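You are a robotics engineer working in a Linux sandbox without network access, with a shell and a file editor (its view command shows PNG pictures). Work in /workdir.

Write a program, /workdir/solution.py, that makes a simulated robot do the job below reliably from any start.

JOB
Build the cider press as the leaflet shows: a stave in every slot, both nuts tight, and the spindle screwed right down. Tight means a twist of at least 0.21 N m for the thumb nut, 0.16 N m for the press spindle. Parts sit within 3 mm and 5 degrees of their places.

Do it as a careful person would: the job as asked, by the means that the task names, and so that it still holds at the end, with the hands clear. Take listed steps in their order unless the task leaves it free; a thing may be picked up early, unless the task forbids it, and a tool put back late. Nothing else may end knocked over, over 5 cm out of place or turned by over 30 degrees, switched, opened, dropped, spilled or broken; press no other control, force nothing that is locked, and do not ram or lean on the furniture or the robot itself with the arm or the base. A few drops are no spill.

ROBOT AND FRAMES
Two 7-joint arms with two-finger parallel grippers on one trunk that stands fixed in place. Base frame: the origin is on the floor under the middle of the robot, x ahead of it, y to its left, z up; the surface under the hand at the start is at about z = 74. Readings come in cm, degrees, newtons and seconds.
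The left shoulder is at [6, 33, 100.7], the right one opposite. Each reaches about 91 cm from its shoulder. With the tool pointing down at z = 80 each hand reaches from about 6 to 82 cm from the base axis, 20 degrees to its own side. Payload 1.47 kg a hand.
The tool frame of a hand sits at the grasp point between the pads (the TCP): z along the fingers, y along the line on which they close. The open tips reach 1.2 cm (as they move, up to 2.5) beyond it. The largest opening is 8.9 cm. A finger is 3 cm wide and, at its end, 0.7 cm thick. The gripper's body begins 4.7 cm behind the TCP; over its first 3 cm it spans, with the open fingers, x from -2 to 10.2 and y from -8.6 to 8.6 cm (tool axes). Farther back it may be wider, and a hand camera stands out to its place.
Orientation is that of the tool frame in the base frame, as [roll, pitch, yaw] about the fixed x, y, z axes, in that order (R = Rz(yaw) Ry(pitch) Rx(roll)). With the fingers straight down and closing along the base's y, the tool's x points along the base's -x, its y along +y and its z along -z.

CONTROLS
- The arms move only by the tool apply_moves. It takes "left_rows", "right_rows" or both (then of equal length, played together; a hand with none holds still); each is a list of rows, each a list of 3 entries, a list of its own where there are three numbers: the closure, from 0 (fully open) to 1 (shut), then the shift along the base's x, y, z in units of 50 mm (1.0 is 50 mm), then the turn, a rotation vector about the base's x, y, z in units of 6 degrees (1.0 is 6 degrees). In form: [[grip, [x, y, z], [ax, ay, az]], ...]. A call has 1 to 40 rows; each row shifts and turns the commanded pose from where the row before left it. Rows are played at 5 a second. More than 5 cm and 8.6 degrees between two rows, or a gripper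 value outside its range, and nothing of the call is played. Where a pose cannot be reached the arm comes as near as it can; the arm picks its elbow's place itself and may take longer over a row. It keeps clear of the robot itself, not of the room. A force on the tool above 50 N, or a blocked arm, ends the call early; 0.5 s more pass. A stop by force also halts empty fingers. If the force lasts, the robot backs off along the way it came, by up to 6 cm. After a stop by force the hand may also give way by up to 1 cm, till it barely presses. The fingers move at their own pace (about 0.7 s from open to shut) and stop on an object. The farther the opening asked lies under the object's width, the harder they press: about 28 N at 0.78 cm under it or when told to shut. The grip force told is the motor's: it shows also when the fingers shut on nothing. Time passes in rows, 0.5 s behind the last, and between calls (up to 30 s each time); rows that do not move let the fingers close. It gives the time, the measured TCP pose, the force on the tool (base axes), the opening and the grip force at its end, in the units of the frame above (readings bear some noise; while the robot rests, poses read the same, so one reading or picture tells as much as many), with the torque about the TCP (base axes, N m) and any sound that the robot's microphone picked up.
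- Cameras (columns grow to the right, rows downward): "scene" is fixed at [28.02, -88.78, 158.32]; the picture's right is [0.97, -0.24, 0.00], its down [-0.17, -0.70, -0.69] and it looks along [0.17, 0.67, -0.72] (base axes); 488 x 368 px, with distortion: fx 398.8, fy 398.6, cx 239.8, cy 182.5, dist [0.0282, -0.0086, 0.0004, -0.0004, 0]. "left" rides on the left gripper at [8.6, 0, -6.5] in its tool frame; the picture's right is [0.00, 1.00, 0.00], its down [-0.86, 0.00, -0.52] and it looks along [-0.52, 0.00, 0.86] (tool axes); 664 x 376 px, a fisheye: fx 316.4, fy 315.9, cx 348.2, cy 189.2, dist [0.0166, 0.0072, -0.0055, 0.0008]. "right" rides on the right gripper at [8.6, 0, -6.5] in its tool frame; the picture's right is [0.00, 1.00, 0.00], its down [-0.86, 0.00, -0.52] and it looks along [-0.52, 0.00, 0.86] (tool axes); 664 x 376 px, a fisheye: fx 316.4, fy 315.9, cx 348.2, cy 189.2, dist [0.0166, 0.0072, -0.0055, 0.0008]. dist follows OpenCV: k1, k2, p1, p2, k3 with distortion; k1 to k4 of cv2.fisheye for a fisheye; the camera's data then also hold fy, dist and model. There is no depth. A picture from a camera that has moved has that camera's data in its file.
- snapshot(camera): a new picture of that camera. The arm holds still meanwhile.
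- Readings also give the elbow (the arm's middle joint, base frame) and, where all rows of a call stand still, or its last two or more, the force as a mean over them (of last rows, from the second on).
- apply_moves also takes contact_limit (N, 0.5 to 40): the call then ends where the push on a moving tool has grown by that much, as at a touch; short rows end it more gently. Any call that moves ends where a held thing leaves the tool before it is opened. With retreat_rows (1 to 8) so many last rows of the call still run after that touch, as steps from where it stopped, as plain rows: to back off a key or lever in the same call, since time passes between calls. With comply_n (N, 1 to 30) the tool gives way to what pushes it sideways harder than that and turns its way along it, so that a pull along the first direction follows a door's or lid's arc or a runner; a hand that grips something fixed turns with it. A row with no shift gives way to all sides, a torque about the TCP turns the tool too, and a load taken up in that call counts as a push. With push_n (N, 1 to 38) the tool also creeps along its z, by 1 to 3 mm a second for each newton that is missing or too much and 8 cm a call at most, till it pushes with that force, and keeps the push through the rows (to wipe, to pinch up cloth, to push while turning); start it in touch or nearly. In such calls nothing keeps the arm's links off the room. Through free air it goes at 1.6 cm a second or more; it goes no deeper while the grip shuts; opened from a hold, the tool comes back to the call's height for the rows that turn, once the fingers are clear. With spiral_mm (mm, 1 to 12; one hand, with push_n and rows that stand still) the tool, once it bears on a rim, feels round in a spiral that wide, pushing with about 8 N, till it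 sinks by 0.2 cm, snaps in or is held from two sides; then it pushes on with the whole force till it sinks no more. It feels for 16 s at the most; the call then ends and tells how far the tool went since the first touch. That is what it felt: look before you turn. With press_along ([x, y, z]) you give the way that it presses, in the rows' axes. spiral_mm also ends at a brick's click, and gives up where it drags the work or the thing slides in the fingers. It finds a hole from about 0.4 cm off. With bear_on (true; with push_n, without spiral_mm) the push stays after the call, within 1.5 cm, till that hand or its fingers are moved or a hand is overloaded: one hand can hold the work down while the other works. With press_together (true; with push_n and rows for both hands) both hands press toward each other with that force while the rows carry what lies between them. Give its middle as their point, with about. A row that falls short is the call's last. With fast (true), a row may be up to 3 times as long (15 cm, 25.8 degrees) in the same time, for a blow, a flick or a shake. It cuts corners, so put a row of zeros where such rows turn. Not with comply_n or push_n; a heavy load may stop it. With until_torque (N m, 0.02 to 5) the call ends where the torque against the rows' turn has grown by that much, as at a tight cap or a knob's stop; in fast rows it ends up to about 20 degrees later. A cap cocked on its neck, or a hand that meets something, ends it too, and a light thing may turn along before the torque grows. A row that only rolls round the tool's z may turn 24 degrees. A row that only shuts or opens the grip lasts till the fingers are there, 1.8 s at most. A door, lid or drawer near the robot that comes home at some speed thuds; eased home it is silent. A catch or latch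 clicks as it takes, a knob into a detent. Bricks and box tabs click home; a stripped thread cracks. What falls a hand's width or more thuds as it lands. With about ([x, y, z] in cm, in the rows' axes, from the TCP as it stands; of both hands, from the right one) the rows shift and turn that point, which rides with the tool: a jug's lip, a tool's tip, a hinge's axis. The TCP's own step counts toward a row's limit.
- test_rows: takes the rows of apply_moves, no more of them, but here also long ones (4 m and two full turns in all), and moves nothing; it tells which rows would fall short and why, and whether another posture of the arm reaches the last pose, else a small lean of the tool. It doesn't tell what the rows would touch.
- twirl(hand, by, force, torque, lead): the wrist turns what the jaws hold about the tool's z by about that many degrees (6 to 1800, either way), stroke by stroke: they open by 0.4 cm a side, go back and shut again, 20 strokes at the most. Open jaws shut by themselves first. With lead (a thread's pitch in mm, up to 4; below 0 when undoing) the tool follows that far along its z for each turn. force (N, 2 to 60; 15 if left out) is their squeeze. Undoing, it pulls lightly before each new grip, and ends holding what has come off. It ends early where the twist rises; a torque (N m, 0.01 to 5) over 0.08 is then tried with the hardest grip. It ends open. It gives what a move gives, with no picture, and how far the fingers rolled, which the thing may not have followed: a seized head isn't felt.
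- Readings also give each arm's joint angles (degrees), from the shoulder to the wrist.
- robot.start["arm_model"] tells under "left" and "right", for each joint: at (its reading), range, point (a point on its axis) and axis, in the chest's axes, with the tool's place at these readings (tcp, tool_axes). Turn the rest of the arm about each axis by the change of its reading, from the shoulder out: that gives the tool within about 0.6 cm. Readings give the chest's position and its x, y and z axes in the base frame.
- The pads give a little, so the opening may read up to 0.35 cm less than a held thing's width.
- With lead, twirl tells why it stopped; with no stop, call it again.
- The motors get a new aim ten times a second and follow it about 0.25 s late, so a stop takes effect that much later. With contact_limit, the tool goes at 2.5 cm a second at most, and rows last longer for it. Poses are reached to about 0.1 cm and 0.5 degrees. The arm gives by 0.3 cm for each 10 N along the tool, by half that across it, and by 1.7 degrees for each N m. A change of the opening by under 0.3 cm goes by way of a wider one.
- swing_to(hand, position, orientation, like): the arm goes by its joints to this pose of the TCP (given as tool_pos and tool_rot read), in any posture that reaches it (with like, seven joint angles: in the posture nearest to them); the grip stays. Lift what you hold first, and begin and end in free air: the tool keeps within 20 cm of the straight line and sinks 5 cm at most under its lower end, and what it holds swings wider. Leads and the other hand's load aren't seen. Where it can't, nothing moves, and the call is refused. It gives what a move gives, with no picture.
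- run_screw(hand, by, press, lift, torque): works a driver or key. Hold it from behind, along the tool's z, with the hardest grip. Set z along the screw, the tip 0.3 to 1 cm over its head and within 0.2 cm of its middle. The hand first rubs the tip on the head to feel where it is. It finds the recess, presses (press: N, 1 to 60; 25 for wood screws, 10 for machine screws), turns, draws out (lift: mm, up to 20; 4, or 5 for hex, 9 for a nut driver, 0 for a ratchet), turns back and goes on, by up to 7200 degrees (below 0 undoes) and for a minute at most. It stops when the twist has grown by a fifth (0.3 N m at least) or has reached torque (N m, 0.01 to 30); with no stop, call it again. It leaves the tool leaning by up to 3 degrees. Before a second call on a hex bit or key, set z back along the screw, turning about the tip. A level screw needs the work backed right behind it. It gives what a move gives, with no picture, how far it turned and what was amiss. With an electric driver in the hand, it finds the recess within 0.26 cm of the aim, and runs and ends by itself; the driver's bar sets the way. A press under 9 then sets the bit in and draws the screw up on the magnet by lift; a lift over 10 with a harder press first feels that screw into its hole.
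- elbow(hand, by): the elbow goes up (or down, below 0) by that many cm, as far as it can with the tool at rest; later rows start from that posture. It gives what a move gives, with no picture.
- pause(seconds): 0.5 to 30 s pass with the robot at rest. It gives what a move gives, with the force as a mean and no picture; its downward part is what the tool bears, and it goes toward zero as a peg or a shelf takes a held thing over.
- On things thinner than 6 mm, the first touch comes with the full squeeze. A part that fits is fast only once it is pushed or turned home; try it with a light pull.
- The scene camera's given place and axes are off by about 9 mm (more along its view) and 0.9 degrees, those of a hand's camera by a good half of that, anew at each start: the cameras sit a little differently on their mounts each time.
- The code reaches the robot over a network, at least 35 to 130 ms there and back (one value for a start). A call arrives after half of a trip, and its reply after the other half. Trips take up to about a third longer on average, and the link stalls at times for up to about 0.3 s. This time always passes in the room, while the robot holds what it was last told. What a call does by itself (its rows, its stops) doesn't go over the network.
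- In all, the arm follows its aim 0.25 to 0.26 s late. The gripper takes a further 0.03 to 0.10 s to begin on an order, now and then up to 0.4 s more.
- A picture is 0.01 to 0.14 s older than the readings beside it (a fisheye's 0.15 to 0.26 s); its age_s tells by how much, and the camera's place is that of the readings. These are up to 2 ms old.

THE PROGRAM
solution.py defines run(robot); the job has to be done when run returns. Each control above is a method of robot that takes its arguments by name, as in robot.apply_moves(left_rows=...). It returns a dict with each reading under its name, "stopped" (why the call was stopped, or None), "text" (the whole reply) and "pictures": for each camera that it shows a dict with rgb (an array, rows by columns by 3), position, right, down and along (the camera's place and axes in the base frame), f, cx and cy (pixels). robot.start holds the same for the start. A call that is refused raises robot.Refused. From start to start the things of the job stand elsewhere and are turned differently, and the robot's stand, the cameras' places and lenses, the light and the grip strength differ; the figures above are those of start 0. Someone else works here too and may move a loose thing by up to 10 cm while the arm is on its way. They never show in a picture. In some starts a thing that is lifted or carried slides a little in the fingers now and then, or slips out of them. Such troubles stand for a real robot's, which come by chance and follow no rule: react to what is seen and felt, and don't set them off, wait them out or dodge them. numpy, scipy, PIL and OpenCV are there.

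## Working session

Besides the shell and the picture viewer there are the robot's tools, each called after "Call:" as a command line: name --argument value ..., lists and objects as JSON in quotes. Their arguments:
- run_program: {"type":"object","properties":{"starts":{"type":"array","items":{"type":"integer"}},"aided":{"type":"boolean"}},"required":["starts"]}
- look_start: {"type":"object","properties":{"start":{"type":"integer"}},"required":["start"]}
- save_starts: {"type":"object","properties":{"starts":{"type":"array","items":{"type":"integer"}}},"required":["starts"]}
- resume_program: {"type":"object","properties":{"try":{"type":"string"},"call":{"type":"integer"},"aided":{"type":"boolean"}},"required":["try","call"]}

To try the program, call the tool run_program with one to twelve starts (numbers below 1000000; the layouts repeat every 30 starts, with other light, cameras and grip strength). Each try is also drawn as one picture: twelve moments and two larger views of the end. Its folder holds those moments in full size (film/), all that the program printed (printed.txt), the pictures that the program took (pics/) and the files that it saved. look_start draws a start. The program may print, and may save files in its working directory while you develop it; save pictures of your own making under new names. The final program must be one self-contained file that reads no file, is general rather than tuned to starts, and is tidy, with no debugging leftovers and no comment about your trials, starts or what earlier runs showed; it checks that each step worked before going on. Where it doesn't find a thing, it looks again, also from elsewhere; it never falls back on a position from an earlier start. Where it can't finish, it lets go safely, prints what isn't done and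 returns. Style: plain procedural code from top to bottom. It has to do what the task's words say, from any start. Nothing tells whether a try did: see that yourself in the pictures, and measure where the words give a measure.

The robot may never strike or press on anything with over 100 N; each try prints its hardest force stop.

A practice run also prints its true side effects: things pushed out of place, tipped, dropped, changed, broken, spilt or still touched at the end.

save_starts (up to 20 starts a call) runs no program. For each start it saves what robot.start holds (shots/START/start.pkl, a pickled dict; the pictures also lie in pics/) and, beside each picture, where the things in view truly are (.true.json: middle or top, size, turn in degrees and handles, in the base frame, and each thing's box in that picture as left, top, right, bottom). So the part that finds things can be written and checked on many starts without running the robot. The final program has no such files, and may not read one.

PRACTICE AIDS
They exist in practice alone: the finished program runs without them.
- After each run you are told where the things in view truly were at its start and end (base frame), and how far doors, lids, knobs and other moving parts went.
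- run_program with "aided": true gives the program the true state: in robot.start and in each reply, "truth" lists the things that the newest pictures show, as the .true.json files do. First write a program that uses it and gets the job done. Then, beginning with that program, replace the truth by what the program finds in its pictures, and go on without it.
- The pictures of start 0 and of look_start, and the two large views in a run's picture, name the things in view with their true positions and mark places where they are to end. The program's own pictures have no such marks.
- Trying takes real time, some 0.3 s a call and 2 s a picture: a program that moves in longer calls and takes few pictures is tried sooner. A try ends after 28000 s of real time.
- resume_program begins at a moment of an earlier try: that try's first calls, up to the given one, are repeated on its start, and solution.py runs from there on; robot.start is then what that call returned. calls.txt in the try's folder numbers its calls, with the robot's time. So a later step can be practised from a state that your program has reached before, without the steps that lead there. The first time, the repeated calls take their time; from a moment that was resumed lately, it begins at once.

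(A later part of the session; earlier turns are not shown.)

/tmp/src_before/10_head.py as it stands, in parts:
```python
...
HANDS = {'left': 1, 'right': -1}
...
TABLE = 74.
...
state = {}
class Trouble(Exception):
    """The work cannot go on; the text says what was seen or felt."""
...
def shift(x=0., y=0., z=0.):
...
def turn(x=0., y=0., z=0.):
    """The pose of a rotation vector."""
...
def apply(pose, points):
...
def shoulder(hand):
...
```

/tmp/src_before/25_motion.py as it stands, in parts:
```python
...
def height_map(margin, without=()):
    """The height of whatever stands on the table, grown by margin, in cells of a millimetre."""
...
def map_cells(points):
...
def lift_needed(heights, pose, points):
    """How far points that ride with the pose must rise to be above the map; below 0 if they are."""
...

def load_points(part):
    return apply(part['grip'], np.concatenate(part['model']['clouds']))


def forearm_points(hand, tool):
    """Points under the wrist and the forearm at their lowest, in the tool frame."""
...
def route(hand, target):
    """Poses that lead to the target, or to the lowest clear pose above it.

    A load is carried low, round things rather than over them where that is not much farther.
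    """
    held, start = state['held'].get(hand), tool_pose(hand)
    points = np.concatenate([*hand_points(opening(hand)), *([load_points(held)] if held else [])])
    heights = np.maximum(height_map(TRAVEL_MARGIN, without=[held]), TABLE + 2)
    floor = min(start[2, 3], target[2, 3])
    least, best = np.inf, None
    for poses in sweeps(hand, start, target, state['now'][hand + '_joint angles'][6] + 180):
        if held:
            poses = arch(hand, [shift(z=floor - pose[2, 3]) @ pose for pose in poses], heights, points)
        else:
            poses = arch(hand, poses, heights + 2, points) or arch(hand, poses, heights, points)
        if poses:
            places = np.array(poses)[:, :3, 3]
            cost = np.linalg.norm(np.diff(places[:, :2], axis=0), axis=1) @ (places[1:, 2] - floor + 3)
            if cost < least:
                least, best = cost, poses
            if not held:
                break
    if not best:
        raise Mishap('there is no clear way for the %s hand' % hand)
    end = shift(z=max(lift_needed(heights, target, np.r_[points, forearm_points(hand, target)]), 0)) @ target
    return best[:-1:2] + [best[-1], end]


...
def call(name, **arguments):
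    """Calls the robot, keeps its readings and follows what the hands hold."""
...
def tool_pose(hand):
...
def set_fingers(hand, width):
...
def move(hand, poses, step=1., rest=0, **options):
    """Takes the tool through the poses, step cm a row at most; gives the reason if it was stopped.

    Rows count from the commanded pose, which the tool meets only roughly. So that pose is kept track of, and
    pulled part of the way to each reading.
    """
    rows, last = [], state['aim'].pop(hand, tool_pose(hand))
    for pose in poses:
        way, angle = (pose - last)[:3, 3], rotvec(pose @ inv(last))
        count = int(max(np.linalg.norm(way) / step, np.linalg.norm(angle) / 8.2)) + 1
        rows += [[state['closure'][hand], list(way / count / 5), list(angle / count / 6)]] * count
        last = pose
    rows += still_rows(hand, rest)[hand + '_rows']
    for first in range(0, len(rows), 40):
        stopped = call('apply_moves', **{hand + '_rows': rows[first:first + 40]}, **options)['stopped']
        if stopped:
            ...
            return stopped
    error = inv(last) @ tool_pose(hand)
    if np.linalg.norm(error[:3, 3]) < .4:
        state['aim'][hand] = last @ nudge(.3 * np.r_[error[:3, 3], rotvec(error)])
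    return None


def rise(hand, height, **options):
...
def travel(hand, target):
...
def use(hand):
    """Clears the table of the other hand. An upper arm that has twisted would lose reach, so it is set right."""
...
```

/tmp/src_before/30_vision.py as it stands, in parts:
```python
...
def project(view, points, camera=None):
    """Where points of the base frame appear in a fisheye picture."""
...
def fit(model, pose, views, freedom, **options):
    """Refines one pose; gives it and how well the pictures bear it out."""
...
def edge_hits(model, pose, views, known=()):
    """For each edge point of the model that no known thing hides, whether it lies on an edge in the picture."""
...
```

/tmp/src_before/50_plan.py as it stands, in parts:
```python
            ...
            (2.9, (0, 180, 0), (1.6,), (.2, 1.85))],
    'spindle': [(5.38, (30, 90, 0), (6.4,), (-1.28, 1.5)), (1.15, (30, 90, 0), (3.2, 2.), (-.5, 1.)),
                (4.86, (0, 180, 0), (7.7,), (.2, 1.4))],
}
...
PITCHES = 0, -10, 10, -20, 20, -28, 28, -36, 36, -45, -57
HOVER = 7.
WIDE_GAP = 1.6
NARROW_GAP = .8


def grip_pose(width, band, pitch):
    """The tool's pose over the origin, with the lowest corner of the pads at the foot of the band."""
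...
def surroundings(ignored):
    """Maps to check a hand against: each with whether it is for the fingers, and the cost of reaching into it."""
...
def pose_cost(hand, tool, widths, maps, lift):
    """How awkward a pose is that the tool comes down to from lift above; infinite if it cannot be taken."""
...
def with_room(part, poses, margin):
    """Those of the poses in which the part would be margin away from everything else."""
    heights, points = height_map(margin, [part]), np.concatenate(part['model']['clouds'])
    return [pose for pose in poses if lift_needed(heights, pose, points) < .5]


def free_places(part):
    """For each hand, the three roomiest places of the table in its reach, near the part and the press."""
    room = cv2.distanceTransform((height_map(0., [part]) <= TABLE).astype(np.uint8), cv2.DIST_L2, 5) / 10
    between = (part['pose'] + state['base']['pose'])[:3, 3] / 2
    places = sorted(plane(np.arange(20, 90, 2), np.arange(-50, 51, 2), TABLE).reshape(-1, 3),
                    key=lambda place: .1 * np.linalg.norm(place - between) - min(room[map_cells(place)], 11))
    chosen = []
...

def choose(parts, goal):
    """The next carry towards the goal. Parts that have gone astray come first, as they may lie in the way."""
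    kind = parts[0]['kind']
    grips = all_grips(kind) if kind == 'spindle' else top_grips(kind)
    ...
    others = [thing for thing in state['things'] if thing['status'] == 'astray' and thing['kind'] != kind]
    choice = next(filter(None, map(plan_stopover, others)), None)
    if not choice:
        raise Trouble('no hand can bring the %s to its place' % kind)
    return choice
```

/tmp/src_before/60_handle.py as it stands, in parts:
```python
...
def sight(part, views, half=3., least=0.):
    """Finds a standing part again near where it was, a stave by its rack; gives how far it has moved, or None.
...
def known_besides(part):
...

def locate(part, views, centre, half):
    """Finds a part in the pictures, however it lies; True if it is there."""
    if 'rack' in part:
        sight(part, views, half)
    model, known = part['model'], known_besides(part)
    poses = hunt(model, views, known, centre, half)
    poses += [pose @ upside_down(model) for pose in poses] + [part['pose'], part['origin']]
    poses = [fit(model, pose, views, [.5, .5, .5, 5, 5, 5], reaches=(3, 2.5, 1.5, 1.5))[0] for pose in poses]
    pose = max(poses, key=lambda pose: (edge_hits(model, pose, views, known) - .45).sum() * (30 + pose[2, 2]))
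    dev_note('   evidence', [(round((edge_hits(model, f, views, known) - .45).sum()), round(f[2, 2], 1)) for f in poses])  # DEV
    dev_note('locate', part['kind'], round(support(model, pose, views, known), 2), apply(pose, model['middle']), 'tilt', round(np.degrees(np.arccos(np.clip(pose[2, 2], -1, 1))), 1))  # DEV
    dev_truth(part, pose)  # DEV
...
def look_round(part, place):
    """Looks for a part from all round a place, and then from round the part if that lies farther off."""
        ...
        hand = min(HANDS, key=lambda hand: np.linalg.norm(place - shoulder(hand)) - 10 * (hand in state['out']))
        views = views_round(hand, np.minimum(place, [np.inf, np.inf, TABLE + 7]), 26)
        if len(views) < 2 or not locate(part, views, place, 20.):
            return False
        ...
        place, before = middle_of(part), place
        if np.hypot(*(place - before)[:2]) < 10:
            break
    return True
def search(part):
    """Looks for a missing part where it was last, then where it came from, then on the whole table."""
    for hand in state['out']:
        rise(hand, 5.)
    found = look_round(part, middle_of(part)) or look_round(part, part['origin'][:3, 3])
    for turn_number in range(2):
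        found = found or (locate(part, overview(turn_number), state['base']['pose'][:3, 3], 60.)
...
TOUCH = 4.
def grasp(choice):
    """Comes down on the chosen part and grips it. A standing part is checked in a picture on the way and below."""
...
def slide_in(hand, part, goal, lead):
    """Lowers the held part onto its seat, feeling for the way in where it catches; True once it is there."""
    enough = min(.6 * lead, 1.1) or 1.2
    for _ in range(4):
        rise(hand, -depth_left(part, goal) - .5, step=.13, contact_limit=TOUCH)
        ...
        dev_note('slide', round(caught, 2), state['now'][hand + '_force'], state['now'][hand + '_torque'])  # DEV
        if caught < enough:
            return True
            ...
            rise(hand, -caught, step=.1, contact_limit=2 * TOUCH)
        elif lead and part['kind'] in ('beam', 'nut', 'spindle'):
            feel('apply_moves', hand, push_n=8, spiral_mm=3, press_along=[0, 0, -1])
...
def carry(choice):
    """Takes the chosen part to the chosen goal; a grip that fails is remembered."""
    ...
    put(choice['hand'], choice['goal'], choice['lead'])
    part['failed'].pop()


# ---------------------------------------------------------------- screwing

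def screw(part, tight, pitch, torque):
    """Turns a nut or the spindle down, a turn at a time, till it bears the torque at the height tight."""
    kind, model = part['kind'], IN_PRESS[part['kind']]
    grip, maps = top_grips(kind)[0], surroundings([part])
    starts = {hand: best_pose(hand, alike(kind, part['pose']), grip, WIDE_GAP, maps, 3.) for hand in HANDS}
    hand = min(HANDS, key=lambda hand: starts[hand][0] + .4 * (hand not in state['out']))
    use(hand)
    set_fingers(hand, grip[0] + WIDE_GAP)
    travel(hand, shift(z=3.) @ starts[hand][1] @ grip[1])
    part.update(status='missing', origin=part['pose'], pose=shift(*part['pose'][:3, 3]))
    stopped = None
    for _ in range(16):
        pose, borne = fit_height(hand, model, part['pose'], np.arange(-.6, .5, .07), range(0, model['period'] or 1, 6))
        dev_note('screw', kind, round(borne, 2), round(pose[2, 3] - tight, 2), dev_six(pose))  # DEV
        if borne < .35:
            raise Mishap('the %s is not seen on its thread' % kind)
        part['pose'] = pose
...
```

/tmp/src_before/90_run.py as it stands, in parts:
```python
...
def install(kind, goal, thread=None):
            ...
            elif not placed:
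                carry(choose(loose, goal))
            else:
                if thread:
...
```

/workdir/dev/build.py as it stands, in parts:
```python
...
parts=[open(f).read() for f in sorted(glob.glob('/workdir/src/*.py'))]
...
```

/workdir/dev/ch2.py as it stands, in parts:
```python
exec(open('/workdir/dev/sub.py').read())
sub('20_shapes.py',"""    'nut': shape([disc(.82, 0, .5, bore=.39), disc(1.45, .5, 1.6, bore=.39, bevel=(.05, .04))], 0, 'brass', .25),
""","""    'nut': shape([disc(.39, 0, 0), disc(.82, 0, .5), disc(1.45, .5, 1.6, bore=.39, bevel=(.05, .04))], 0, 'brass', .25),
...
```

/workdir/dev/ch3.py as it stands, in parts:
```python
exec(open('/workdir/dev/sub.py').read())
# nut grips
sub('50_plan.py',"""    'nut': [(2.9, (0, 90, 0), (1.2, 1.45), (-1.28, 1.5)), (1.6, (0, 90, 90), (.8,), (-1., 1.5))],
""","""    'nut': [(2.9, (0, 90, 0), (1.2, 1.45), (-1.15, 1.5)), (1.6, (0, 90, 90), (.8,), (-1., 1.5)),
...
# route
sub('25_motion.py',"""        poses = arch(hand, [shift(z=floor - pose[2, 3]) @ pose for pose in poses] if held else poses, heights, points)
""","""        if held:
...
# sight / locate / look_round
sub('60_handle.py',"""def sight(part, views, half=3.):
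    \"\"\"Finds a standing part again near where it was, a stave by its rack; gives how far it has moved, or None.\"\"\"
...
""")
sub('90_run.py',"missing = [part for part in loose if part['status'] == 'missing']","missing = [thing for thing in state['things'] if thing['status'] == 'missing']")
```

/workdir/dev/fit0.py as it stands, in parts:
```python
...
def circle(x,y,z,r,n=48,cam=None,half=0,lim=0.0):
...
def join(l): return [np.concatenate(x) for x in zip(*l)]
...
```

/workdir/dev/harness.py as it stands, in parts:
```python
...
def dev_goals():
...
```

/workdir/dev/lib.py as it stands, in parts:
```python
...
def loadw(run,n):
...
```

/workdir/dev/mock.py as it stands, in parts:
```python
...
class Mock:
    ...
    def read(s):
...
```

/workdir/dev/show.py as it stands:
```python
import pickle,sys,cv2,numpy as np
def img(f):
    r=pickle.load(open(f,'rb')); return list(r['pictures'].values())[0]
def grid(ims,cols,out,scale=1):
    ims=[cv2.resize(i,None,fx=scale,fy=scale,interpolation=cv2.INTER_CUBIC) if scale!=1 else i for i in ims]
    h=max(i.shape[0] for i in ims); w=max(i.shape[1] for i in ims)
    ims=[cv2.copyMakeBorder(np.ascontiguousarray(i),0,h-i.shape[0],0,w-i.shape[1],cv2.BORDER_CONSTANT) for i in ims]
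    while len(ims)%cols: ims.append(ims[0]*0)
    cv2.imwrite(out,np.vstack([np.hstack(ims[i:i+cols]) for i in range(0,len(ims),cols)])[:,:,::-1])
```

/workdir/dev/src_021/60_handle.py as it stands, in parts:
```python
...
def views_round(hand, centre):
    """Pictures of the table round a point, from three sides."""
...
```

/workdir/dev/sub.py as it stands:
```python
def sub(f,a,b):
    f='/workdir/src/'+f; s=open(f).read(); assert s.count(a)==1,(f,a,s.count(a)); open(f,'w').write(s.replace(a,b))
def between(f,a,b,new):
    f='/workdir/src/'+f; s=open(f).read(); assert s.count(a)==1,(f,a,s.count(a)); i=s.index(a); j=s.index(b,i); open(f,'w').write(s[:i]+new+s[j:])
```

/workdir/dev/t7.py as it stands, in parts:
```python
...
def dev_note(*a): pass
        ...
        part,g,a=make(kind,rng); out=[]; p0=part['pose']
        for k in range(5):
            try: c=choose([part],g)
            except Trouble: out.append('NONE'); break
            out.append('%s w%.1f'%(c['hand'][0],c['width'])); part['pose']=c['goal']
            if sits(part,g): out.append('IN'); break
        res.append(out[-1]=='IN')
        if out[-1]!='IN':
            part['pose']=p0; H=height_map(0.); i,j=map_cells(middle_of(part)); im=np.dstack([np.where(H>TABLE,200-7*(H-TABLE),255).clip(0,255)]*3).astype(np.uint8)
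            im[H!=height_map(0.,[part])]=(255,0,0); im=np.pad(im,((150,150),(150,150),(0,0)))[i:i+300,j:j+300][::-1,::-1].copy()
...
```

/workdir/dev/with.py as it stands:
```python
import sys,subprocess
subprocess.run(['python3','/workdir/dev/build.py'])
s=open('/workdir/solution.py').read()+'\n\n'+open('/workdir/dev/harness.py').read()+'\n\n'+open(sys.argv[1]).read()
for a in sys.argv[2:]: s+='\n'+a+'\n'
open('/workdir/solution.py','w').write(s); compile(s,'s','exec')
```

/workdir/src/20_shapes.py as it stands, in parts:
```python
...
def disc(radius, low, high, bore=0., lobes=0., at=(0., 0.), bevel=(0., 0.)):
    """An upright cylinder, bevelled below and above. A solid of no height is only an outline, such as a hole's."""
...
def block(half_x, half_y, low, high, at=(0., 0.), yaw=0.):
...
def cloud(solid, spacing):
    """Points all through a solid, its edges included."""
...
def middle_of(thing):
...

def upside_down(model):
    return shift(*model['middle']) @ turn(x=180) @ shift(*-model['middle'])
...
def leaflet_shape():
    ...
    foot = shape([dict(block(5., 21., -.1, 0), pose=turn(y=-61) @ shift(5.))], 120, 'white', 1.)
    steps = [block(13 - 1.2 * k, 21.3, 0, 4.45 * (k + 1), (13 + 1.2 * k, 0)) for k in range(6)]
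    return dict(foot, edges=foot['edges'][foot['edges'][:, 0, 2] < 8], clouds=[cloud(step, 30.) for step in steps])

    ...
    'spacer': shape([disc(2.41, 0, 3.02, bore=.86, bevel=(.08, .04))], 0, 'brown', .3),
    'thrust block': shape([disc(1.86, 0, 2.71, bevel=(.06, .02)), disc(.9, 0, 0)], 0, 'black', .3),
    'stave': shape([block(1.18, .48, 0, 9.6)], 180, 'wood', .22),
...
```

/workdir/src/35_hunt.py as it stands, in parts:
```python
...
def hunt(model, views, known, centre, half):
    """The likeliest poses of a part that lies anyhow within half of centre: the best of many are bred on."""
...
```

View /tmp/a.png

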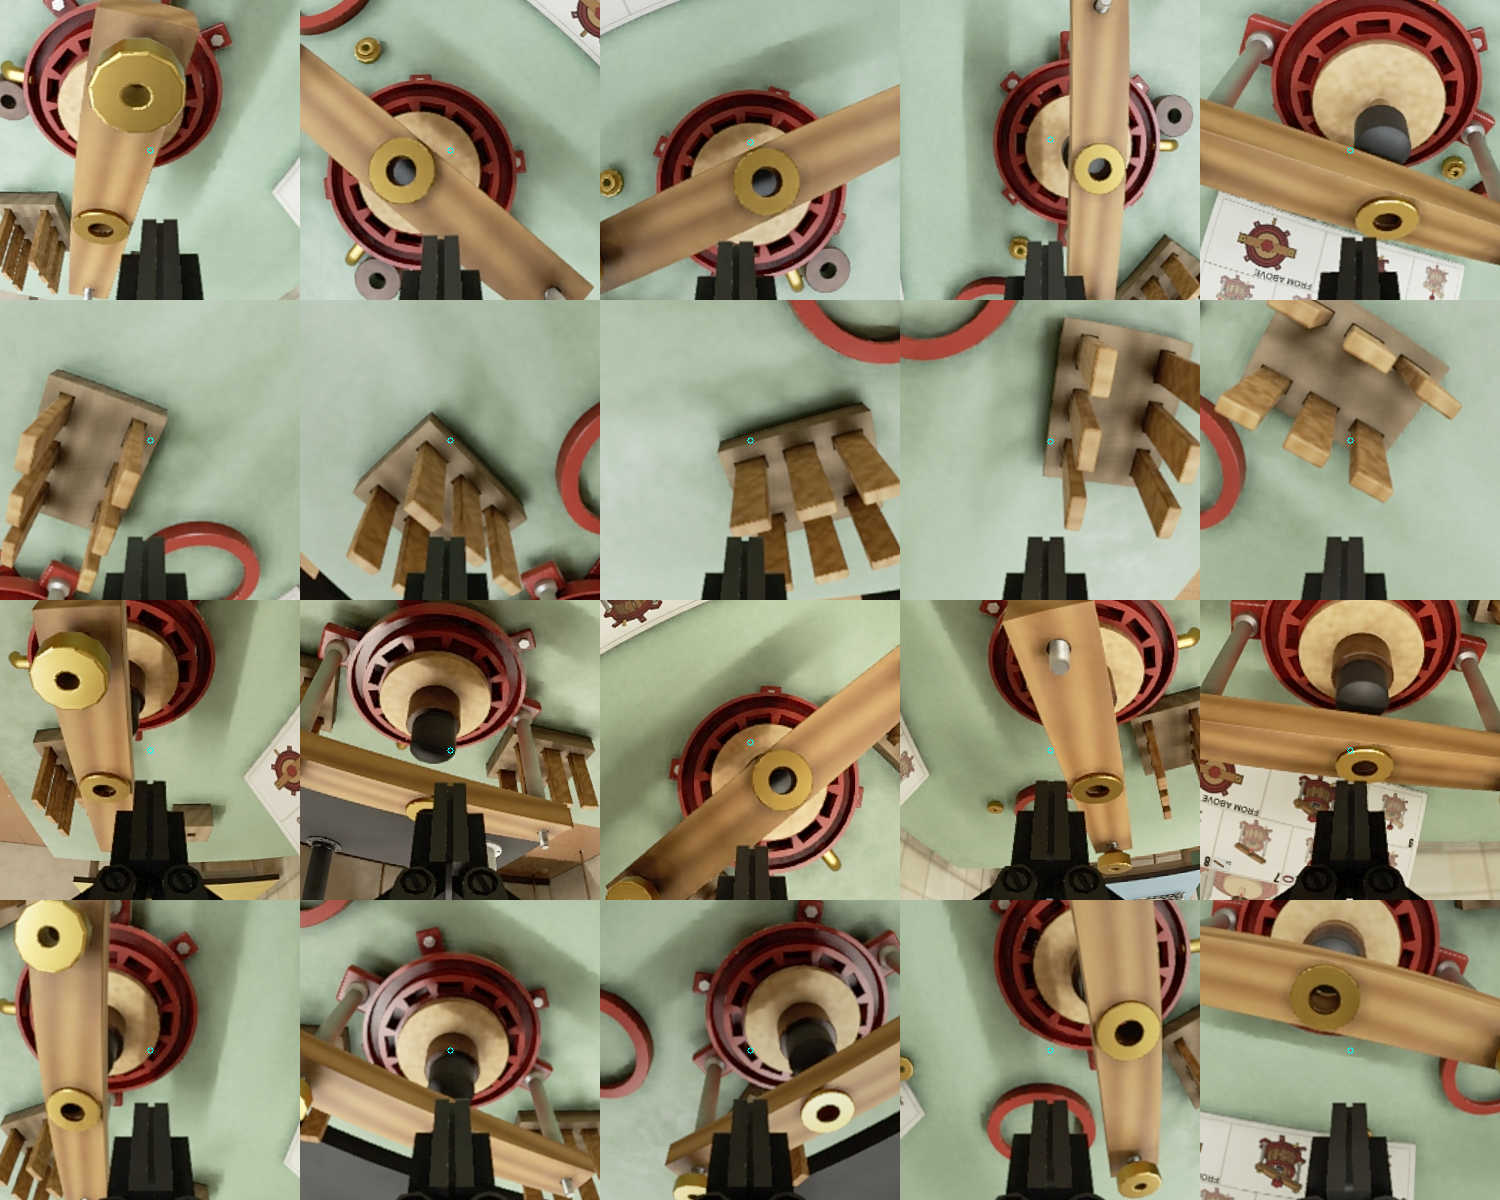

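```bash
cd /workdir; awk '/^\[586 /{p=1} p' runs/029_start198/log.txt | grep -v joints | cut -c1-170 | head -24; cat > /tmp/s3.py <<'E'
exec(open('/workdir/dev/lib.py').read())
ims=[]
for n in (118,119,125):
    v=loadw('029_start198',n); im=v['rgb'].copy()
    for t in state['things']:
        if t['kind'] in('spindle','holder'):
            for p in project(v,apply(t['pose'],t['model']['edges'][:,0])): cv2.circle(im,tuple(np.round(p).astype(int).tolist()),1,(0,0,255),-1)
    ims.append(im)
grid(ims,2,'/tmp/a.png')
E
python3 /tmp/s3.py; grep -B1 -A3 "locate thrust" runs/029_start204/log.txt | grep -E "evid|locate" | cut -c1-250 | head
```

```text
[586 1229s] picture 117
[586 1229s] hunt scores [0.24 0.24 0.24 0.24 0.23]
[586 1229s]    evidence [(-94, -0.3), (-77, -0.3), (-76, -0.3), (-84, -0.3), (-85, -0.3), (74, 0.3), (66, 0.3), (69, 0.3), (72, 0.3), (73, 0.3), (72, 0.3), (-134, 1.0)]
[586 1229s] locate spindle 0.6 [ 47.54 -41.23  76.58] tilt 70.8
[586 1229s] PLAN spindle right 4.2 1.15 1.6 lead 0.0 leans [29, 29] [ 58.63 -26.46  74.45 -88.42 -20.61 122.17]
[591 1253s] grip error [-0.02 -0.06 -0.02  0.05  0.07  0.13]
[592 1255s] gripped 1.36 28.2 [0.0, -0.2, -0.3]
[596 1263s] stopped 
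[596 1263s]    ease 1.7 [0.42 0.28 0.03] [-0.11 -0.69  0.09]
[597 1264s] stopped 
[597 1264s] slide 2.46 [-0.1, 0.7, 0.1] [0.02, -0.01, -0.01]
[597 1264s] pushed 2.46 [-0.1, 0.7, 0.1] stopped in row 4 (right hand): the force on the tool changed by as much as was asked; the commanded pose now lies on the row's li
[599 1265s] picture 118
[599 1265s] slid -0.19 0.57
[601 1268s] stopped 
[601 1268s]    ease 1.8 [0.69 0.15 0.02] [-0.03 -0.8   0.04]
[602 1270s] stopped 
[602 1270s] slide 2.41 [-0.3, -0.5, 0.7] [-0.04, 0.0, -0.02]
[602 1270s] pushed 2.41 [-0.3, -0.5, 0.7] stopped in row 3 (right hand): the force on the tool changed by as much as was asked; the commanded pose now lies on the row's l
[604 1271s] picture 119
[604 1271s] slid -0.27 0.31
[606 1274s] stopped 
[606 1274s]    ease 1.6 [0.75 0.39 0.01] [-0.03 -0.9   0.14]
[607 1275s] stopped 
[162 346s]    evidence [(88, 1.0), (89, 1.0), (89, 1.0), (88, 1.0), (90, 1.0), (85, -1.0), (84, -1.0), (86, -1.0), (84, -1.0), (82, -1.0), (-13, 1.0), (-42, 1.0)]
[162 346s] locate thrust block 0.78 [ 52.51 -17.55  75.89] tilt 1.3
[239 475s]    evidence [(138, -1.0), (137, -1.0), (138, -1.0), (137, -1.0), (137, -1.0), (139, 1.0), (140, 1.0), (135, 1.0), (136, 1.0), (138, 1.0), (137, 1.0), (137, 1.0)]
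[239 475s] locate thrust block 0.93 [ 40.02 -42.08  75.91] tilt 0.4
[312 591s]    evidence [(116, -1.0), (122, -1.0), (118, -1.0), (119, -1.0), (122, -1.0), (129, 1.0), (128, 1.0), (128, 1.0), (129, 1.0), (129, 1.0), (129, 1.0), (-115, 1.0)]
[312 591s] locate thrust block 0.89 [ 58.03 -22.    75.91] tilt 0.4
[395 733s]    evidence [(141, 1.0), (144, 1.0), (142, 1.0), (141, 1.0), (143, 1.0), (151, -1.0), (148, -1.0), (150, -1.0), (151, -1.0), (150, -1.0), (143, 1.0), (143, 1.0)]
[395 733s] locate thrust block 0.94 [52.01 14.02 75.89] tilt 0.8
[466 844s]    evidence [(119, 1.0), (114, 1.0), (117, 1.0), (118, 1.0), (114, 1.0), (121, -1.0), (120, -1.0), (122, -1.0), (124, -1.0), (120, -1.0), (117, 1.0), (-123, 1.0)]
[466 844s] locate thrust block 0.85 [60.    9.98 75.87] tilt 1.0
```

View /tmp/a.png

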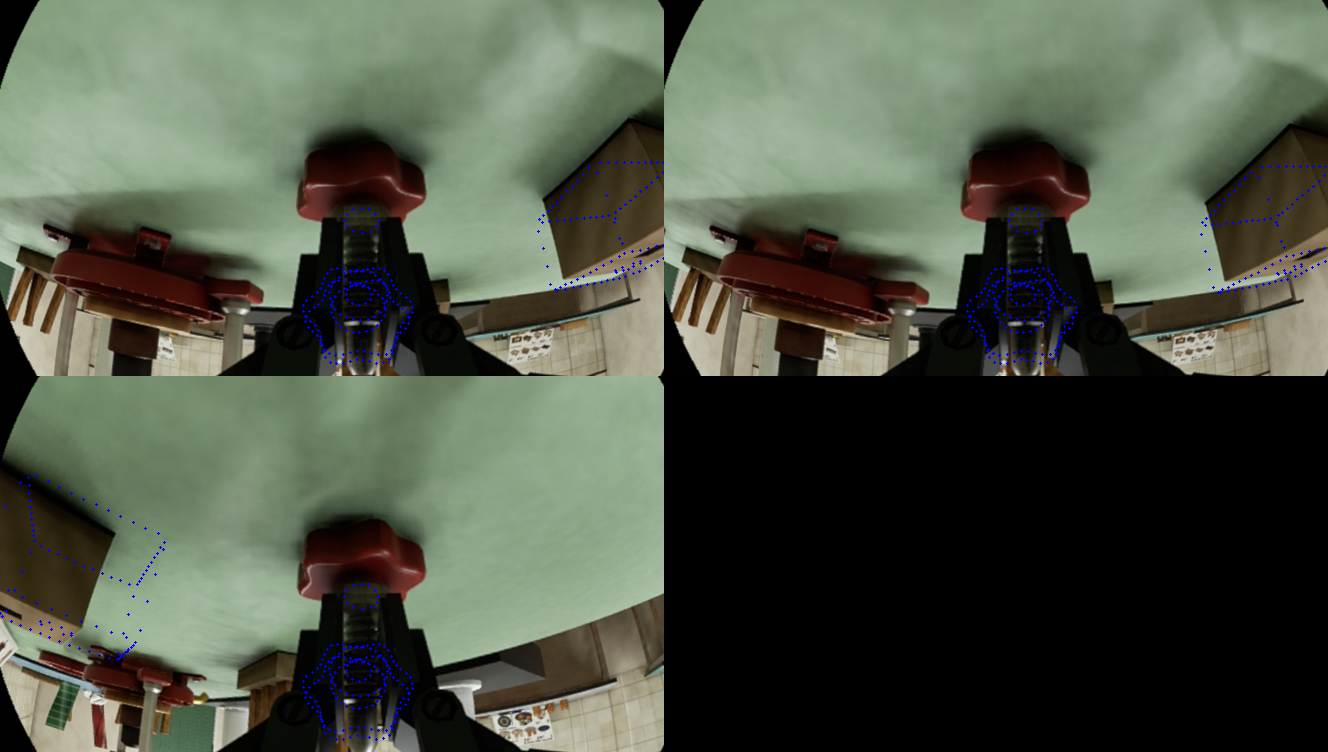

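```bash
cd /workdir; cat > /tmp/e.py <<'E'
exec(open('/workdir/dev/sub.py').read())
sub('20_shapes.py',"""    steps = [block(13 - 1.2 * k, 21.3, 0, 4.45 * (k + 1), (13 + 1.2 * k, 0)) for k in range(6)]
""","""    steps = [block(13 - .6 * k, 21.3, 0, 2.2 * (k + 1), (13 + .6 * k, 0)) for k in range(12)]
""")
sub('20_shapes.py',"""disc(.9, 0, 0)], 0, 'black', .3),""","""disc(.9, 0, 0)], 0, 'black', .3,
                          [disc(.5, 2.71, 3.2)]),""")
sub('20_shapes.py',"""def upside_down(model):""","""def points_of(thing):
    return np.concatenate(thing['model']['clouds'])


def upside_down(model):""")
sub('25_motion.py',"""def load_points(part):
    return apply(part['grip'], np.concatenate(part['model']['clouds']))


""","")
sub('25_motion.py',"""*([load_points(held)] if held else [])])""","""*([apply(held['grip'], points_of(held))] if held else [])])""")
sub('25_motion.py',"""    if np.linalg.norm(error[:3, 3]) < .4:""","""    if np.linalg.norm(error[:3, 3]) < .4 and 'push_n' not in options:""")
sub('50_plan.py',"""    'spindle': [(5.38, (30, 90, 0), (6.4,), (-1.28, 1.5)), (1.15, (30, 90, 0), (3.2, 2.), (-.5, 1.)),
                (4.86, (0, 180, 0), (7.7,), (.2, 1.4))],""","""    'spindle': [(5.38, (30, 90, 0), (6.4,), (-1.28, 1.5)), (2.54, (30, 90, 0), (4.7, 4.2), (-.9, 1.2)),
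                (2.54, (0, 90, 0), (4.7, 4.2), (-.9, 1.2)), (4.86, (0, 180, 0), (7.7,), (.2, 1.4))],""")
sub('50_plan.py',"""    heights, points = height_map(margin, [part]), np.concatenate(part['model']['clouds'])
    return [pose for pose in poses if lift_needed(heights, pose, points) < .5]
""","""    heights, points = height_map(margin, [part]), points_of(part)
    return [pose for pose in poses if lift_needed(heights, pose, points) < .5]


def room_map(part):
    \"\"\"How far each place of the table is from everything but the part.\"\"\"
    return cv2.distanceTransform((height_map(0., [part]) <= TABLE).astype(np.uint8), cv2.DIST_L2, 5) / 10
""")
sub('50_plan.py',"""    room = cv2.distanceTransform((height_map(0., [part]) <= TABLE).astype(np.uint8), cv2.DIST_L2, 5) / 10
    between = (part['pose'] + state['base']['pose'])[:3, 3] / 2
""","""    room, between = room_map(part), (part['pose'] + state['base']['pose'])[:3, 3] / 2
""")
sub('50_plan.py','''def choose(parts, goal):
    """The next carry towards the goal. Parts that have gone astray come first, as they may lie in the way."""
''','''def plan_drag(part):
    """For a part that is hemmed in: a hand, a pose of its shut fingers on the part, and the roomiest way out."""
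    points, middle, maps = apply(part['pose'], points_of(part)), middle_of(part), surroundings([part])
    heights, room = height_map(0., [part]), room_map(part)
    top = shift(*middle[:2], apply(part['pose'], cloud(part['model']['widest'], 1.))[:, 2].max())
    tools = [top @ turn(z=yaw) @ grip_pose(0, (0, 0), pitch) for yaw in range(0, 360, 15) for pitch in PITCHES]
    starts = [(pose_cost(hand, tool, (0,), maps, HOVER), hand, tool) for hand in HANDS for tool in tools]
    starts = sorted([start for start in starts if start[0] < np.inf], key=lambda start: start[0])
    ways = sorted([DRAG * turn(z=yaw)[:3, 0] for yaw in range(0, 360, 15)], key=lambda way:
                  .2 * np.linalg.norm(middle + way - state['base']['pose'][:3, 3]) - room[map_cells(points + way)].min())
    for way, (_, hand, tool) in itertools.product(ways, starts):
        steps = [shift(*way * share) for share in (.25, .5, .75, 1.)]
        if all(lift_needed(heights, step, points) < .5 and pose_cost(hand, step @ tool, (0,), maps, HOVER) < np.inf
               for step in steps):
            return part, hand, tool, way
    return None


def choose(parts, goal):
    """The next carry towards the goal, or None. Parts that have gone astray come first: they may lie in the way."""
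''')
sub('50_plan.py',"""    choice = next(filter(None, map(plan_stopover, others)), None)
    if not choice:
        raise Trouble('no hand can bring the %s to its place' % kind)
    return choice
""","""    return next(filter(None, map(plan_stopover, others)), None)
""")
sub('50_plan.py',"""NARROW_GAP = .8
""","""NARROW_GAP = .8
DRAG = 5.
""")
between('60_handle.py',"""def locate(part, views, centre, half):""","""    dev_note('   evidence'""",'''def locate(part, views, centre, half):
    """Finds a part in the pictures, however it lies; True if it is there. A pose in mid-air counts for less."""
    if 'rack' in part:
        sight(part, views, half)
    model, known, heights = part['model'], known_besides(part), height_map(.5, [part])
    poses = hunt(model, views, known, centre, half)
    poses += [pose @ upside_down(model) for pose in poses] + [part['pose'], part['origin']]
    poses = [fit(model, pose, views, [.5, .5, .5, 5, 5, 5], reaches=(3, 2.5, 1.5, 1.5))[0] for pose in poses]
    pose = max(poses, key=lambda pose: (edge_hits(model, pose, views, known) - .45).sum()
               * (30 + pose[2, 2] + 20 * np.clip(lift_needed(heights, pose, points_of(part)), -1, 0)))
''')
sub('60_handle.py',"""        views = views_round(hand, np.minimum(place, [np.inf, np.inf, TABLE + 7]), 26)
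""","""        views = views_round(hand, place, 26)
""")
sub('60_handle.py',"""        if np.hypot(*(place - before)[:2]) < 10:
""","""        if np.linalg.norm(place - before) < 11:
""")
sub('60_handle.py',"""    \"\"\"Looks for a missing part where it was last, then where it came from, then on the whole table.\"\"\"
""","""    \"\"\"Looks for a missing part where it was last, below that, where it came from, and on the whole table.\"\"\"
""")
sub('60_handle.py',"""    found = look_round(part, middle_of(part)) or look_round(part, part['origin'][:3, 3])
""","""    last = middle_of(part)
    below = [np.r_[last[:2], TABLE + 5]] if last[2] > TABLE + 10 else []
    found = any(look_round(part, place) for place in [last, *below, part['origin'][:3, 3]])
""")
sub('60_handle.py',"""    enough = min(.6 * lead, 1.1) or 1.2
""","")
sub('60_handle.py',"""        if caught < enough:""","""        if not lead or caught < min(.6 * lead, 1.1):""")
sub('60_handle.py',"""        elif lead and part['kind'] in""","""        elif part['kind'] in""")
sub('60_handle.py',"""    part['failed'].pop()
""",'''    part['failed'].pop()


def drag(parts):
    """Draws one of the parts out into the open under the fingertips."""
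    choice = next(filter(None, (plan_drag(part) for part in parts if 'rack' not in part)), None)
    if not choice:
        raise Trouble('no hand can bring the %s to its place' % parts[0]['kind'])
    part, hand, tool, way = choice
    dev_note('DRAG', part['kind'], hand, middle_of(part), way, 'lean', round(np.degrees(np.arccos(-tool[2, 2]))))  # DEV
    part.update(status='missing', origin=part['pose'])
    use(hand)
    set_fingers(hand, 0)
    travel(hand, shift(z=HOVER) @ tool)
    if not move(hand, [shift(z=1.) @ tool], step=.5, contact_limit=TOUCH):
        rise(hand, -2., step=.13, contact_limit=TOUCH)
    dev_note('   touched', (tool_pose(hand) - tool)[:3, 3], state['now'][hand + '_force'])  # DEV
    move(hand, [shift(*way) @ tool_pose(hand)], step=.25, push_n=4, press_along=[0, 0, -1])
    dev_note('   dragged', (tool_pose(hand) - tool)[:3, 3], state['now'][hand + '_force'])  # DEV
    part['pose'] = shift(*way) @ part['pose']
''')
sub('90_run.py',"""                carry(choose(loose, goal))
""","""                choice = choose(loose, goal)
                if choice:
                    carry(choice)
                else:
                    drag(loose)
""")
E
python3 /tmp/e.py; python3 dev/build.py
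python3 - <<'E'
s=open('/workdir/dev/t7.py').read()
s=s.replace("""        for k in range(5):
            try: c=choose([part],g)
            except Trouble: out.append('NONE'); break
""","""        for k in range(7):
            c=choose([part],g)
            if not c:
                d=plan_drag(part)
                if not d: out.append('NONE'); break
                out.append('drag %s lean %d'%(d[3][:2].round(),np.degrees(np.arccos(-d[2][2,2])))); part['pose']=shift(*d[3])@part['pose']; continue
""")
s=s.replace("""        res.append(out[-1]=='IN')
""","""        res.append(out[-1]=='IN')
        if 'drag' in ' '.join(out): print('  ',n,out)
""")
open('/workdir/dev/t7.py','w').write(s)
E
rm /tmp/t7_*; (timeout 570 python3 dev/t7.py 1 20 stave spindle spacer > /tmp/a.txt 2>&1 &) ; timeout 570 python3 dev/t7.py 1 14 nut 'thrust block'; cat /tmp/a.txt
```

```text
1602 lines
   1 ['drag [5. 1.] lean 20', 'l w2.9', 'r w2.9', 'IN']
   10 ['drag [-3. -4.] lean 0', 'l w2.9', 'IN']
   13 ['drag [ 5. -1.] lean 0', 'l w2.9', 'r w2.9', 'IN']
nut 12 of 14 [4, 7] 430s
   6 ['drag [ 3. -4.] lean 56', 'drag [-2.  4.] lean 56', 'drag [ 3. -4.] lean 56', 'drag [-2.  4.] lean 56', 'drag [ 3. -4.] lean 56', 'drag [-2.  4.] lean 56', 'drag [ 3. -4.] lean 56']
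   7 ['drag [0. 5.] lean 56', 'l w2.4', 'l w1.0', 'IN']
   10 ['drag [-4. -4.] lean 0', 'r w1.0', 'r w1.0', 'IN']
   14 ['drag [-5. -1.] lean 9', 'l w2.4', 'l w1.0', 'IN']
   18 ['drag [-2.  4.] lean 0', 'l w2.4', 'l w1.0', 'IN']
stave 19 of 20 [6] 310s
   0 ['drag [ 1. -5.] lean 36', 'r w2.5', 'r w5.4', 'IN']
   3 ['drag [-2.  4.] lean 0', 'r w5.4', 'IN']
   4 ['drag [ 1. -5.] lean 20', 'drag [ 3. -4.] lean 20', 'r w2.5', 'r w5.4', 'IN']
   12 ['drag [-5.  0.] lean 27', 'l w2.5', 'r w5.4', 'IN']
   17 ['drag [-0. -5.] lean 0', 'r w5.4', 'l w5.4', 'IN']
spindle 19 of 20 [16] 62s
   0 ['drag [ 4. -4.] lean 9', 'r w4.8', 'r w4.8', 'IN']
   10 ['drag [-4. -3.] lean 0', 'l w4.8', 'IN']
spacer 20 of 20 [] 86s
```

```bash
cd /workdir; cat > /tmp/e.py <<'E'
exec(open('/workdir/dev/sub.py').read())
between('50_plan.py',"""    ways = sorted([DRAG""","""    return None


def choose""","""    ways = [length * turn(z=yaw)[:3, 0] for length in (4, 8) for yaw in range(0, 360, 15)]
    offset = middle - state['base']['pose'][:3, 3]
    for way in sorted(ways, key=lambda way: .2 * np.linalg.norm(offset + way) - room[map_cells(points + way)].min()):
        steps = [shift(*way * share) for share in np.linspace(1, .2, 7)]
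        if all(lift_needed(heights, step, points) < .5 for step in steps):
            for _, hand, tool in starts:
                if all(pose_cost(hand, step @ tool, (0,), maps, HOVER) < np.inf for step in steps):
                    return part, hand, tool, way
""")
sub('50_plan.py',"DRAG = 5.\n","")
E
python3 /tmp/e.py; cat > dev/drag1.py <<'E'
def build(undone):
    G = dev_goals()
    def first(kind): return [t for t in state['things'] if t['kind'] == kind and t['status'] == 'standing'][0]
    def pull(part):
        before = middle_of(part)
        try:
            drag([part]); search(part)
            dev_note('RESULT', part['kind'], middle_of(part) - before, round(part['pose'][2, 2], 2))
        except Trouble as e:
            dev_note('RESULT', part['kind'], e); part['status'] = 'installed'
    for kind in KINDS:
        part = first(kind)
        if kind in ('stave', 'spindle'):
            c = choose([part], G[kind][0] if kind == 'stave' else G[kind]); grasp(c); hand = c['hand']
            places = free_places(part); place = min(places, key=lambda p: np.linalg.norm(p - shoulder(hand)))
            travel(hand, shift(*place[:2], TABLE + 3) @ turn(y=15) @ shift(*-part['pose'][:3, 3]) @ tool_pose(hand))
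            del state['held'][hand]; set_fingers(hand, 8.5); call('pause', seconds=2); search(part)
        pull(part)
def dev_side_view(): pass
E
python3 dev/with.py dev/drag1.py "KINDS=['stave','spindle','spacer','nut','thrust block']"
```

```text
1602 lines
```

Call:
run_program --starts '[210,211,212]'

```text
start 210: the program crashed; ended at 224 s after 106 calls; force stops 0; side effects: none; picture: runs/030_start210/film.png
truly, at the start (base frame, cm): oak stave middle [38.9, 17.7, 79.8], turned -78.0 degrees; oak stave middle [39.8, 13.8, 79.8], turned -78.0 degrees; oak stave middle [40.6, 9.9, 79.8], turned -78.0 degrees; oak stave middle [44.6, 19.0, 79.8], turned -78.0 degrees; oak stave middle [45.4, 15.0, 79.8], turned -78.0 degrees; oak stave middle [46.3, 11.1, 79.8], turned -78.0 degrees; oak stave middle [40.8, -30.4, 79.8], turned -83.0 degrees; oak stave middle [41.3, -34.3, 79.8], turned -83.0 degrees; oak stave middle [41.8, -38.3, 79.8], turned -83.0 degrees; oak stave middle [46.5, -29.6, 79.8], turned -83.0 degrees; oak stave middle [47.0, -33.6, 79.8], turned -83.0 degrees; oak stave middle [47.5, -37.6, 79.8], turned -83.0 degrees; pressing plate middle [49.9, -54.0, 77.0], turned -99.0 degrees; spacer block middle [56.7, -28.3, 75.5], turned 168.0 degrees; iron thrust block middle [34.8, -35.8, 75.6], turned -171.0 degrees; basket hoop middle [62.4, 14.9, 75.0], turned -119.0 degrees
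truly, at the end (base frame, cm): oak stave middle [40.9, -16.5, 74.5], turned -45.0 degrees; oak stave middle [39.8, 13.8, 79.8], turned -78.0 degrees; oak stave middle [40.6, 9.9, 79.8], turned -78.0 degrees; oak stave middle [46.3, 11.1, 79.8], turned -78.0 degrees; oak stave middle [40.8, -30.4, 79.8], turned -83.0 degrees; oak stave middle [41.3, -34.3, 79.8], turned -83.0 degrees; oak stave middle [41.8, -38.3, 79.8], turned -83.0 degrees; oak stave middle [46.5, -29.6, 79.8], turned -83.0 degrees; oak stave middle [47.0, -33.6, 79.8], turned -83.0 degrees; oak stave middle [47.5, -37.6, 79.8], turned -83.0 degrees; pressing plate middle [49.9, -54.0, 77.0], turned -99.0 degrees; spacer block middle [56.7, -28.3, 75.5], turned 168.0 degrees; iron thrust block middle [34.8, -35.8, 75.6], turned -171.0 degrees; basket hoop middle [62.4, 14.9, 75.0], turned -119.0 degrees; cross beam middle [67.6, 39.4, 75.3], turned -87.0 degrees; thumb nut middle [53.0, 28.7, 74.8], turned 16.0 degrees
solution.py:1472: RuntimeWarning: invalid value encountered in arccos
  dev_note('DRAG', part['kind'], hand, middle_of(part), way, 'lean', round(np.degrees(np.arccos(-tool[2, 2]))))  # DEV
Traceback (most recent call last):
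  File "solution.py", line 1596, in run
    build(undone)
    ~~~~~^^^^^^^^
  File "solution.py", line 1661, in build
    pull(part)
    ~~~~^^^^^^
  File "solution.py", line 1650, in pull
    drag([part]); search(part)
    ~~~~^^^^^^^^
  File "solution.py", line 1472, in drag
    dev_note('DRAG', part['kind'], hand, middle_of(part), way, 'lean', round(np.degrees(np.arccos(-tool[2, 2]))))  # DEV
                                                                       ~~~~~^^^^^^^^^^^^^^^^^^^^^^^^^^^^^^^^^^^^
ValueError: cannot convert float NaN to integer

start 211: the program crashed; ended at 488 s after 233 calls; force stops 0; side effects: none; picture: runs/030_start211/film.png
truly, at the start (base frame, cm): oak stave middle [48.2, 32.2, 79.8], turned -122.0 degrees; oak stave middle [46.1, 28.8, 79.8], turned -122.0 degrees; oak stave middle [44.0, 25.4, 79.8], turned -122.0 degrees; oak stave middle [53.1, 29.2, 79.8], turned -122.0 degrees; oak stave middle [51.0, 25.8, 79.8], turned -122.0 degrees; oak stave middle [48.9, 22.3, 79.8], turned -122.0 degrees; oak stave middle [49.1, -12.6, 79.8], turned -99.0 degrees; oak stave middle [48.5, -16.6, 79.8], turned -99.0 degrees; oak stave middle [47.9, -20.5, 79.8], turned -99.0 degrees; oak stave middle [54.9, -13.5, 79.8], turned -99.0 degrees; oak stave middle [54.2, -17.5, 79.8], turned -99.0 degrees; oak stave middle [53.6, -21.4, 79.8], turned -99.0 degrees; pressing plate middle [47.4, -34.1, 77.0], turned 167.0 degrees; spacer block middle [70.0, -21.6, 75.5], turned -94.0 degrees; iron thrust block middle [58.8, -35.1, 75.6], turned -170.0 degrees; basket hoop middle [68.4, 28.3, 75.0], turned 147.0 degrees
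truly, at the end (base frame, cm): oak stave middle [48.2, 32.2, 79.8], turned -122.0 degrees; oak stave middle [46.1, 28.8, 79.8], turned -122.0 degrees; oak stave middle [44.0, 25.4, 79.8], turned -122.0 degrees; oak stave middle [53.1, 29.2, 79.8], turned -122.0 degrees; oak stave middle [51.0, 25.8, 79.8], turned -122.0 degrees; oak stave middle [48.9, 22.3, 79.8], turned -122.0 degrees; oak stave middle [49.1, -12.7, 79.8], turned -99.0 degrees; oak stave middle [48.5, -16.6, 79.8], turned -99.0 degrees; oak stave middle [47.9, -20.6, 79.8], turned -99.0 degrees; oak stave middle [54.9, -13.6, 79.8], turned -99.0 degrees; oak stave middle [54.2, -17.5, 79.8], turned -99.0 degrees; oak stave middle [46.4, -25.0, 75.2], turned 60.0 degrees; pressing plate middle [47.4, -34.1, 77.0], turned 167.0 degrees; spacer block middle [70.0, -13.8, 75.5], turned -94.0 degrees; iron thrust block middle [58.8, -35.1, 75.6], turned -170.0 degrees; basket hoop middle [68.4, 28.3, 75.0], turned 147.0 degrees
solution.py:1472: RuntimeWarning: invalid value encountered in arccos
  dev_note('DRAG', part['kind'], hand, middle_of(part), way, 'lean', round(np.degrees(np.arccos(-tool[2, 2]))))  # DEV
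Traceback (most recent call last):
  File "solution.py", line 1596, in run
    build(undone)
    ~~~~~^^^^^^^^
  File "solution.py", line 1661, in build
    pull(part)
    ~~~~^^^^^^
  File "solution.py", line 1650, in pull
    drag([part]); search(part)
    ~~~~^^^^^^^^
  File "solution.py", line 1472, in drag
    dev_note('DRAG', part['kind'], hand, middle_of(part), way, 'lean', round(np.degrees(np.arccos(-tool[2, 2]))))  # DEV
                                                                       ~~~~~^^^^^^^^^^^^^^^^^^^^^^^^^^^^^^^^^^^^
ValueError: cannot convert float NaN to integer

start 212: the program ran to its end; ended at 833 s after 367 calls; force stops 0; side effects: cp stave0 on the floor; cp stave0 does not stay where it was left; picture: runs/030_start212/film.png
truly, at the start (base frame, cm): oak stave middle [32.6, 19.8, 79.8], turned -90.0 degrees; oak stave middle [32.7, 15.8, 79.8], turned -90.0 degrees; oak stave middle [32.7, 11.8, 79.8], turned -90.0 degrees; oak stave middle [38.4, 19.8, 79.8], turned -90.0 degrees; oak stave middle [38.5, 15.8, 79.8], turned -90.0 degrees; oak stave middle [38.5, 11.8, 79.8], turned -90.0 degrees; oak stave middle [36.5, -32.3, 79.8], turned -70.0 degrees; oak stave middle [37.8, -36.1, 79.8], turned -70.0 degrees; oak stave middle [39.2, -39.9, 79.8], turned -70.0 degrees; oak stave middle [41.9, -30.4, 79.8], turned -70.0 degrees; oak stave middle [43.3, -34.2, 79.8], turned -70.0 degrees; oak stave middle [44.6, -37.9, 79.8], turned -70.0 degrees; pressing plate middle [59.4, -29.2, 77.0], turned -49.0 degrees; spacer block middle [72.9, -44.4, 75.5], turned -64.0 degrees; iron thrust block middle [29.6, -31.7, 75.6], turned -107.0 degrees; basket hoop middle [52.6, 11.1, 75.0], turned 31.0 degrees
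truly, at the end (base frame, cm): oak stave middle [23.1, -15.7, 2.7], turned 28.0 degrees; oak stave middle [32.7, 15.8, 79.8], turned -90.0 degrees; oak stave middle [32.7, 11.8, 79.8], turned -90.0 degrees; oak stave middle [38.4, 19.8, 79.8], turned -90.0 degrees; oak stave middle [38.5, 15.8, 79.8], turned -90.0 degrees; oak stave middle [38.5, 11.8, 79.8], turned -90.0 degrees; oak stave middle [36.5, -32.3, 79.8], turned -70.0 degrees; oak stave middle [37.8, -36.1, 79.8], turned -70.0 degrees; oak stave middle [39.2, -39.9, 79.8], turned -70.0 degrees; oak stave middle [41.9, -30.4, 79.8], turned -70.0 degrees; oak stave middle [43.3, -34.2, 79.8], turned -70.0 degrees; oak stave middle [44.6, -37.9, 79.8], turned -70.0 degrees; pressing plate middle [59.4, -29.2, 77.0], turned -49.0 degrees; spacer block middle [80.7, -42.6, 75.5], turned -64.0 degrees; iron thrust block middle [26.0, -38.2, 75.6], turned -107.0 degrees; basket hoop middle [52.6, 11.1, 75.0], turned 31.0 degrees
The press is built.
```

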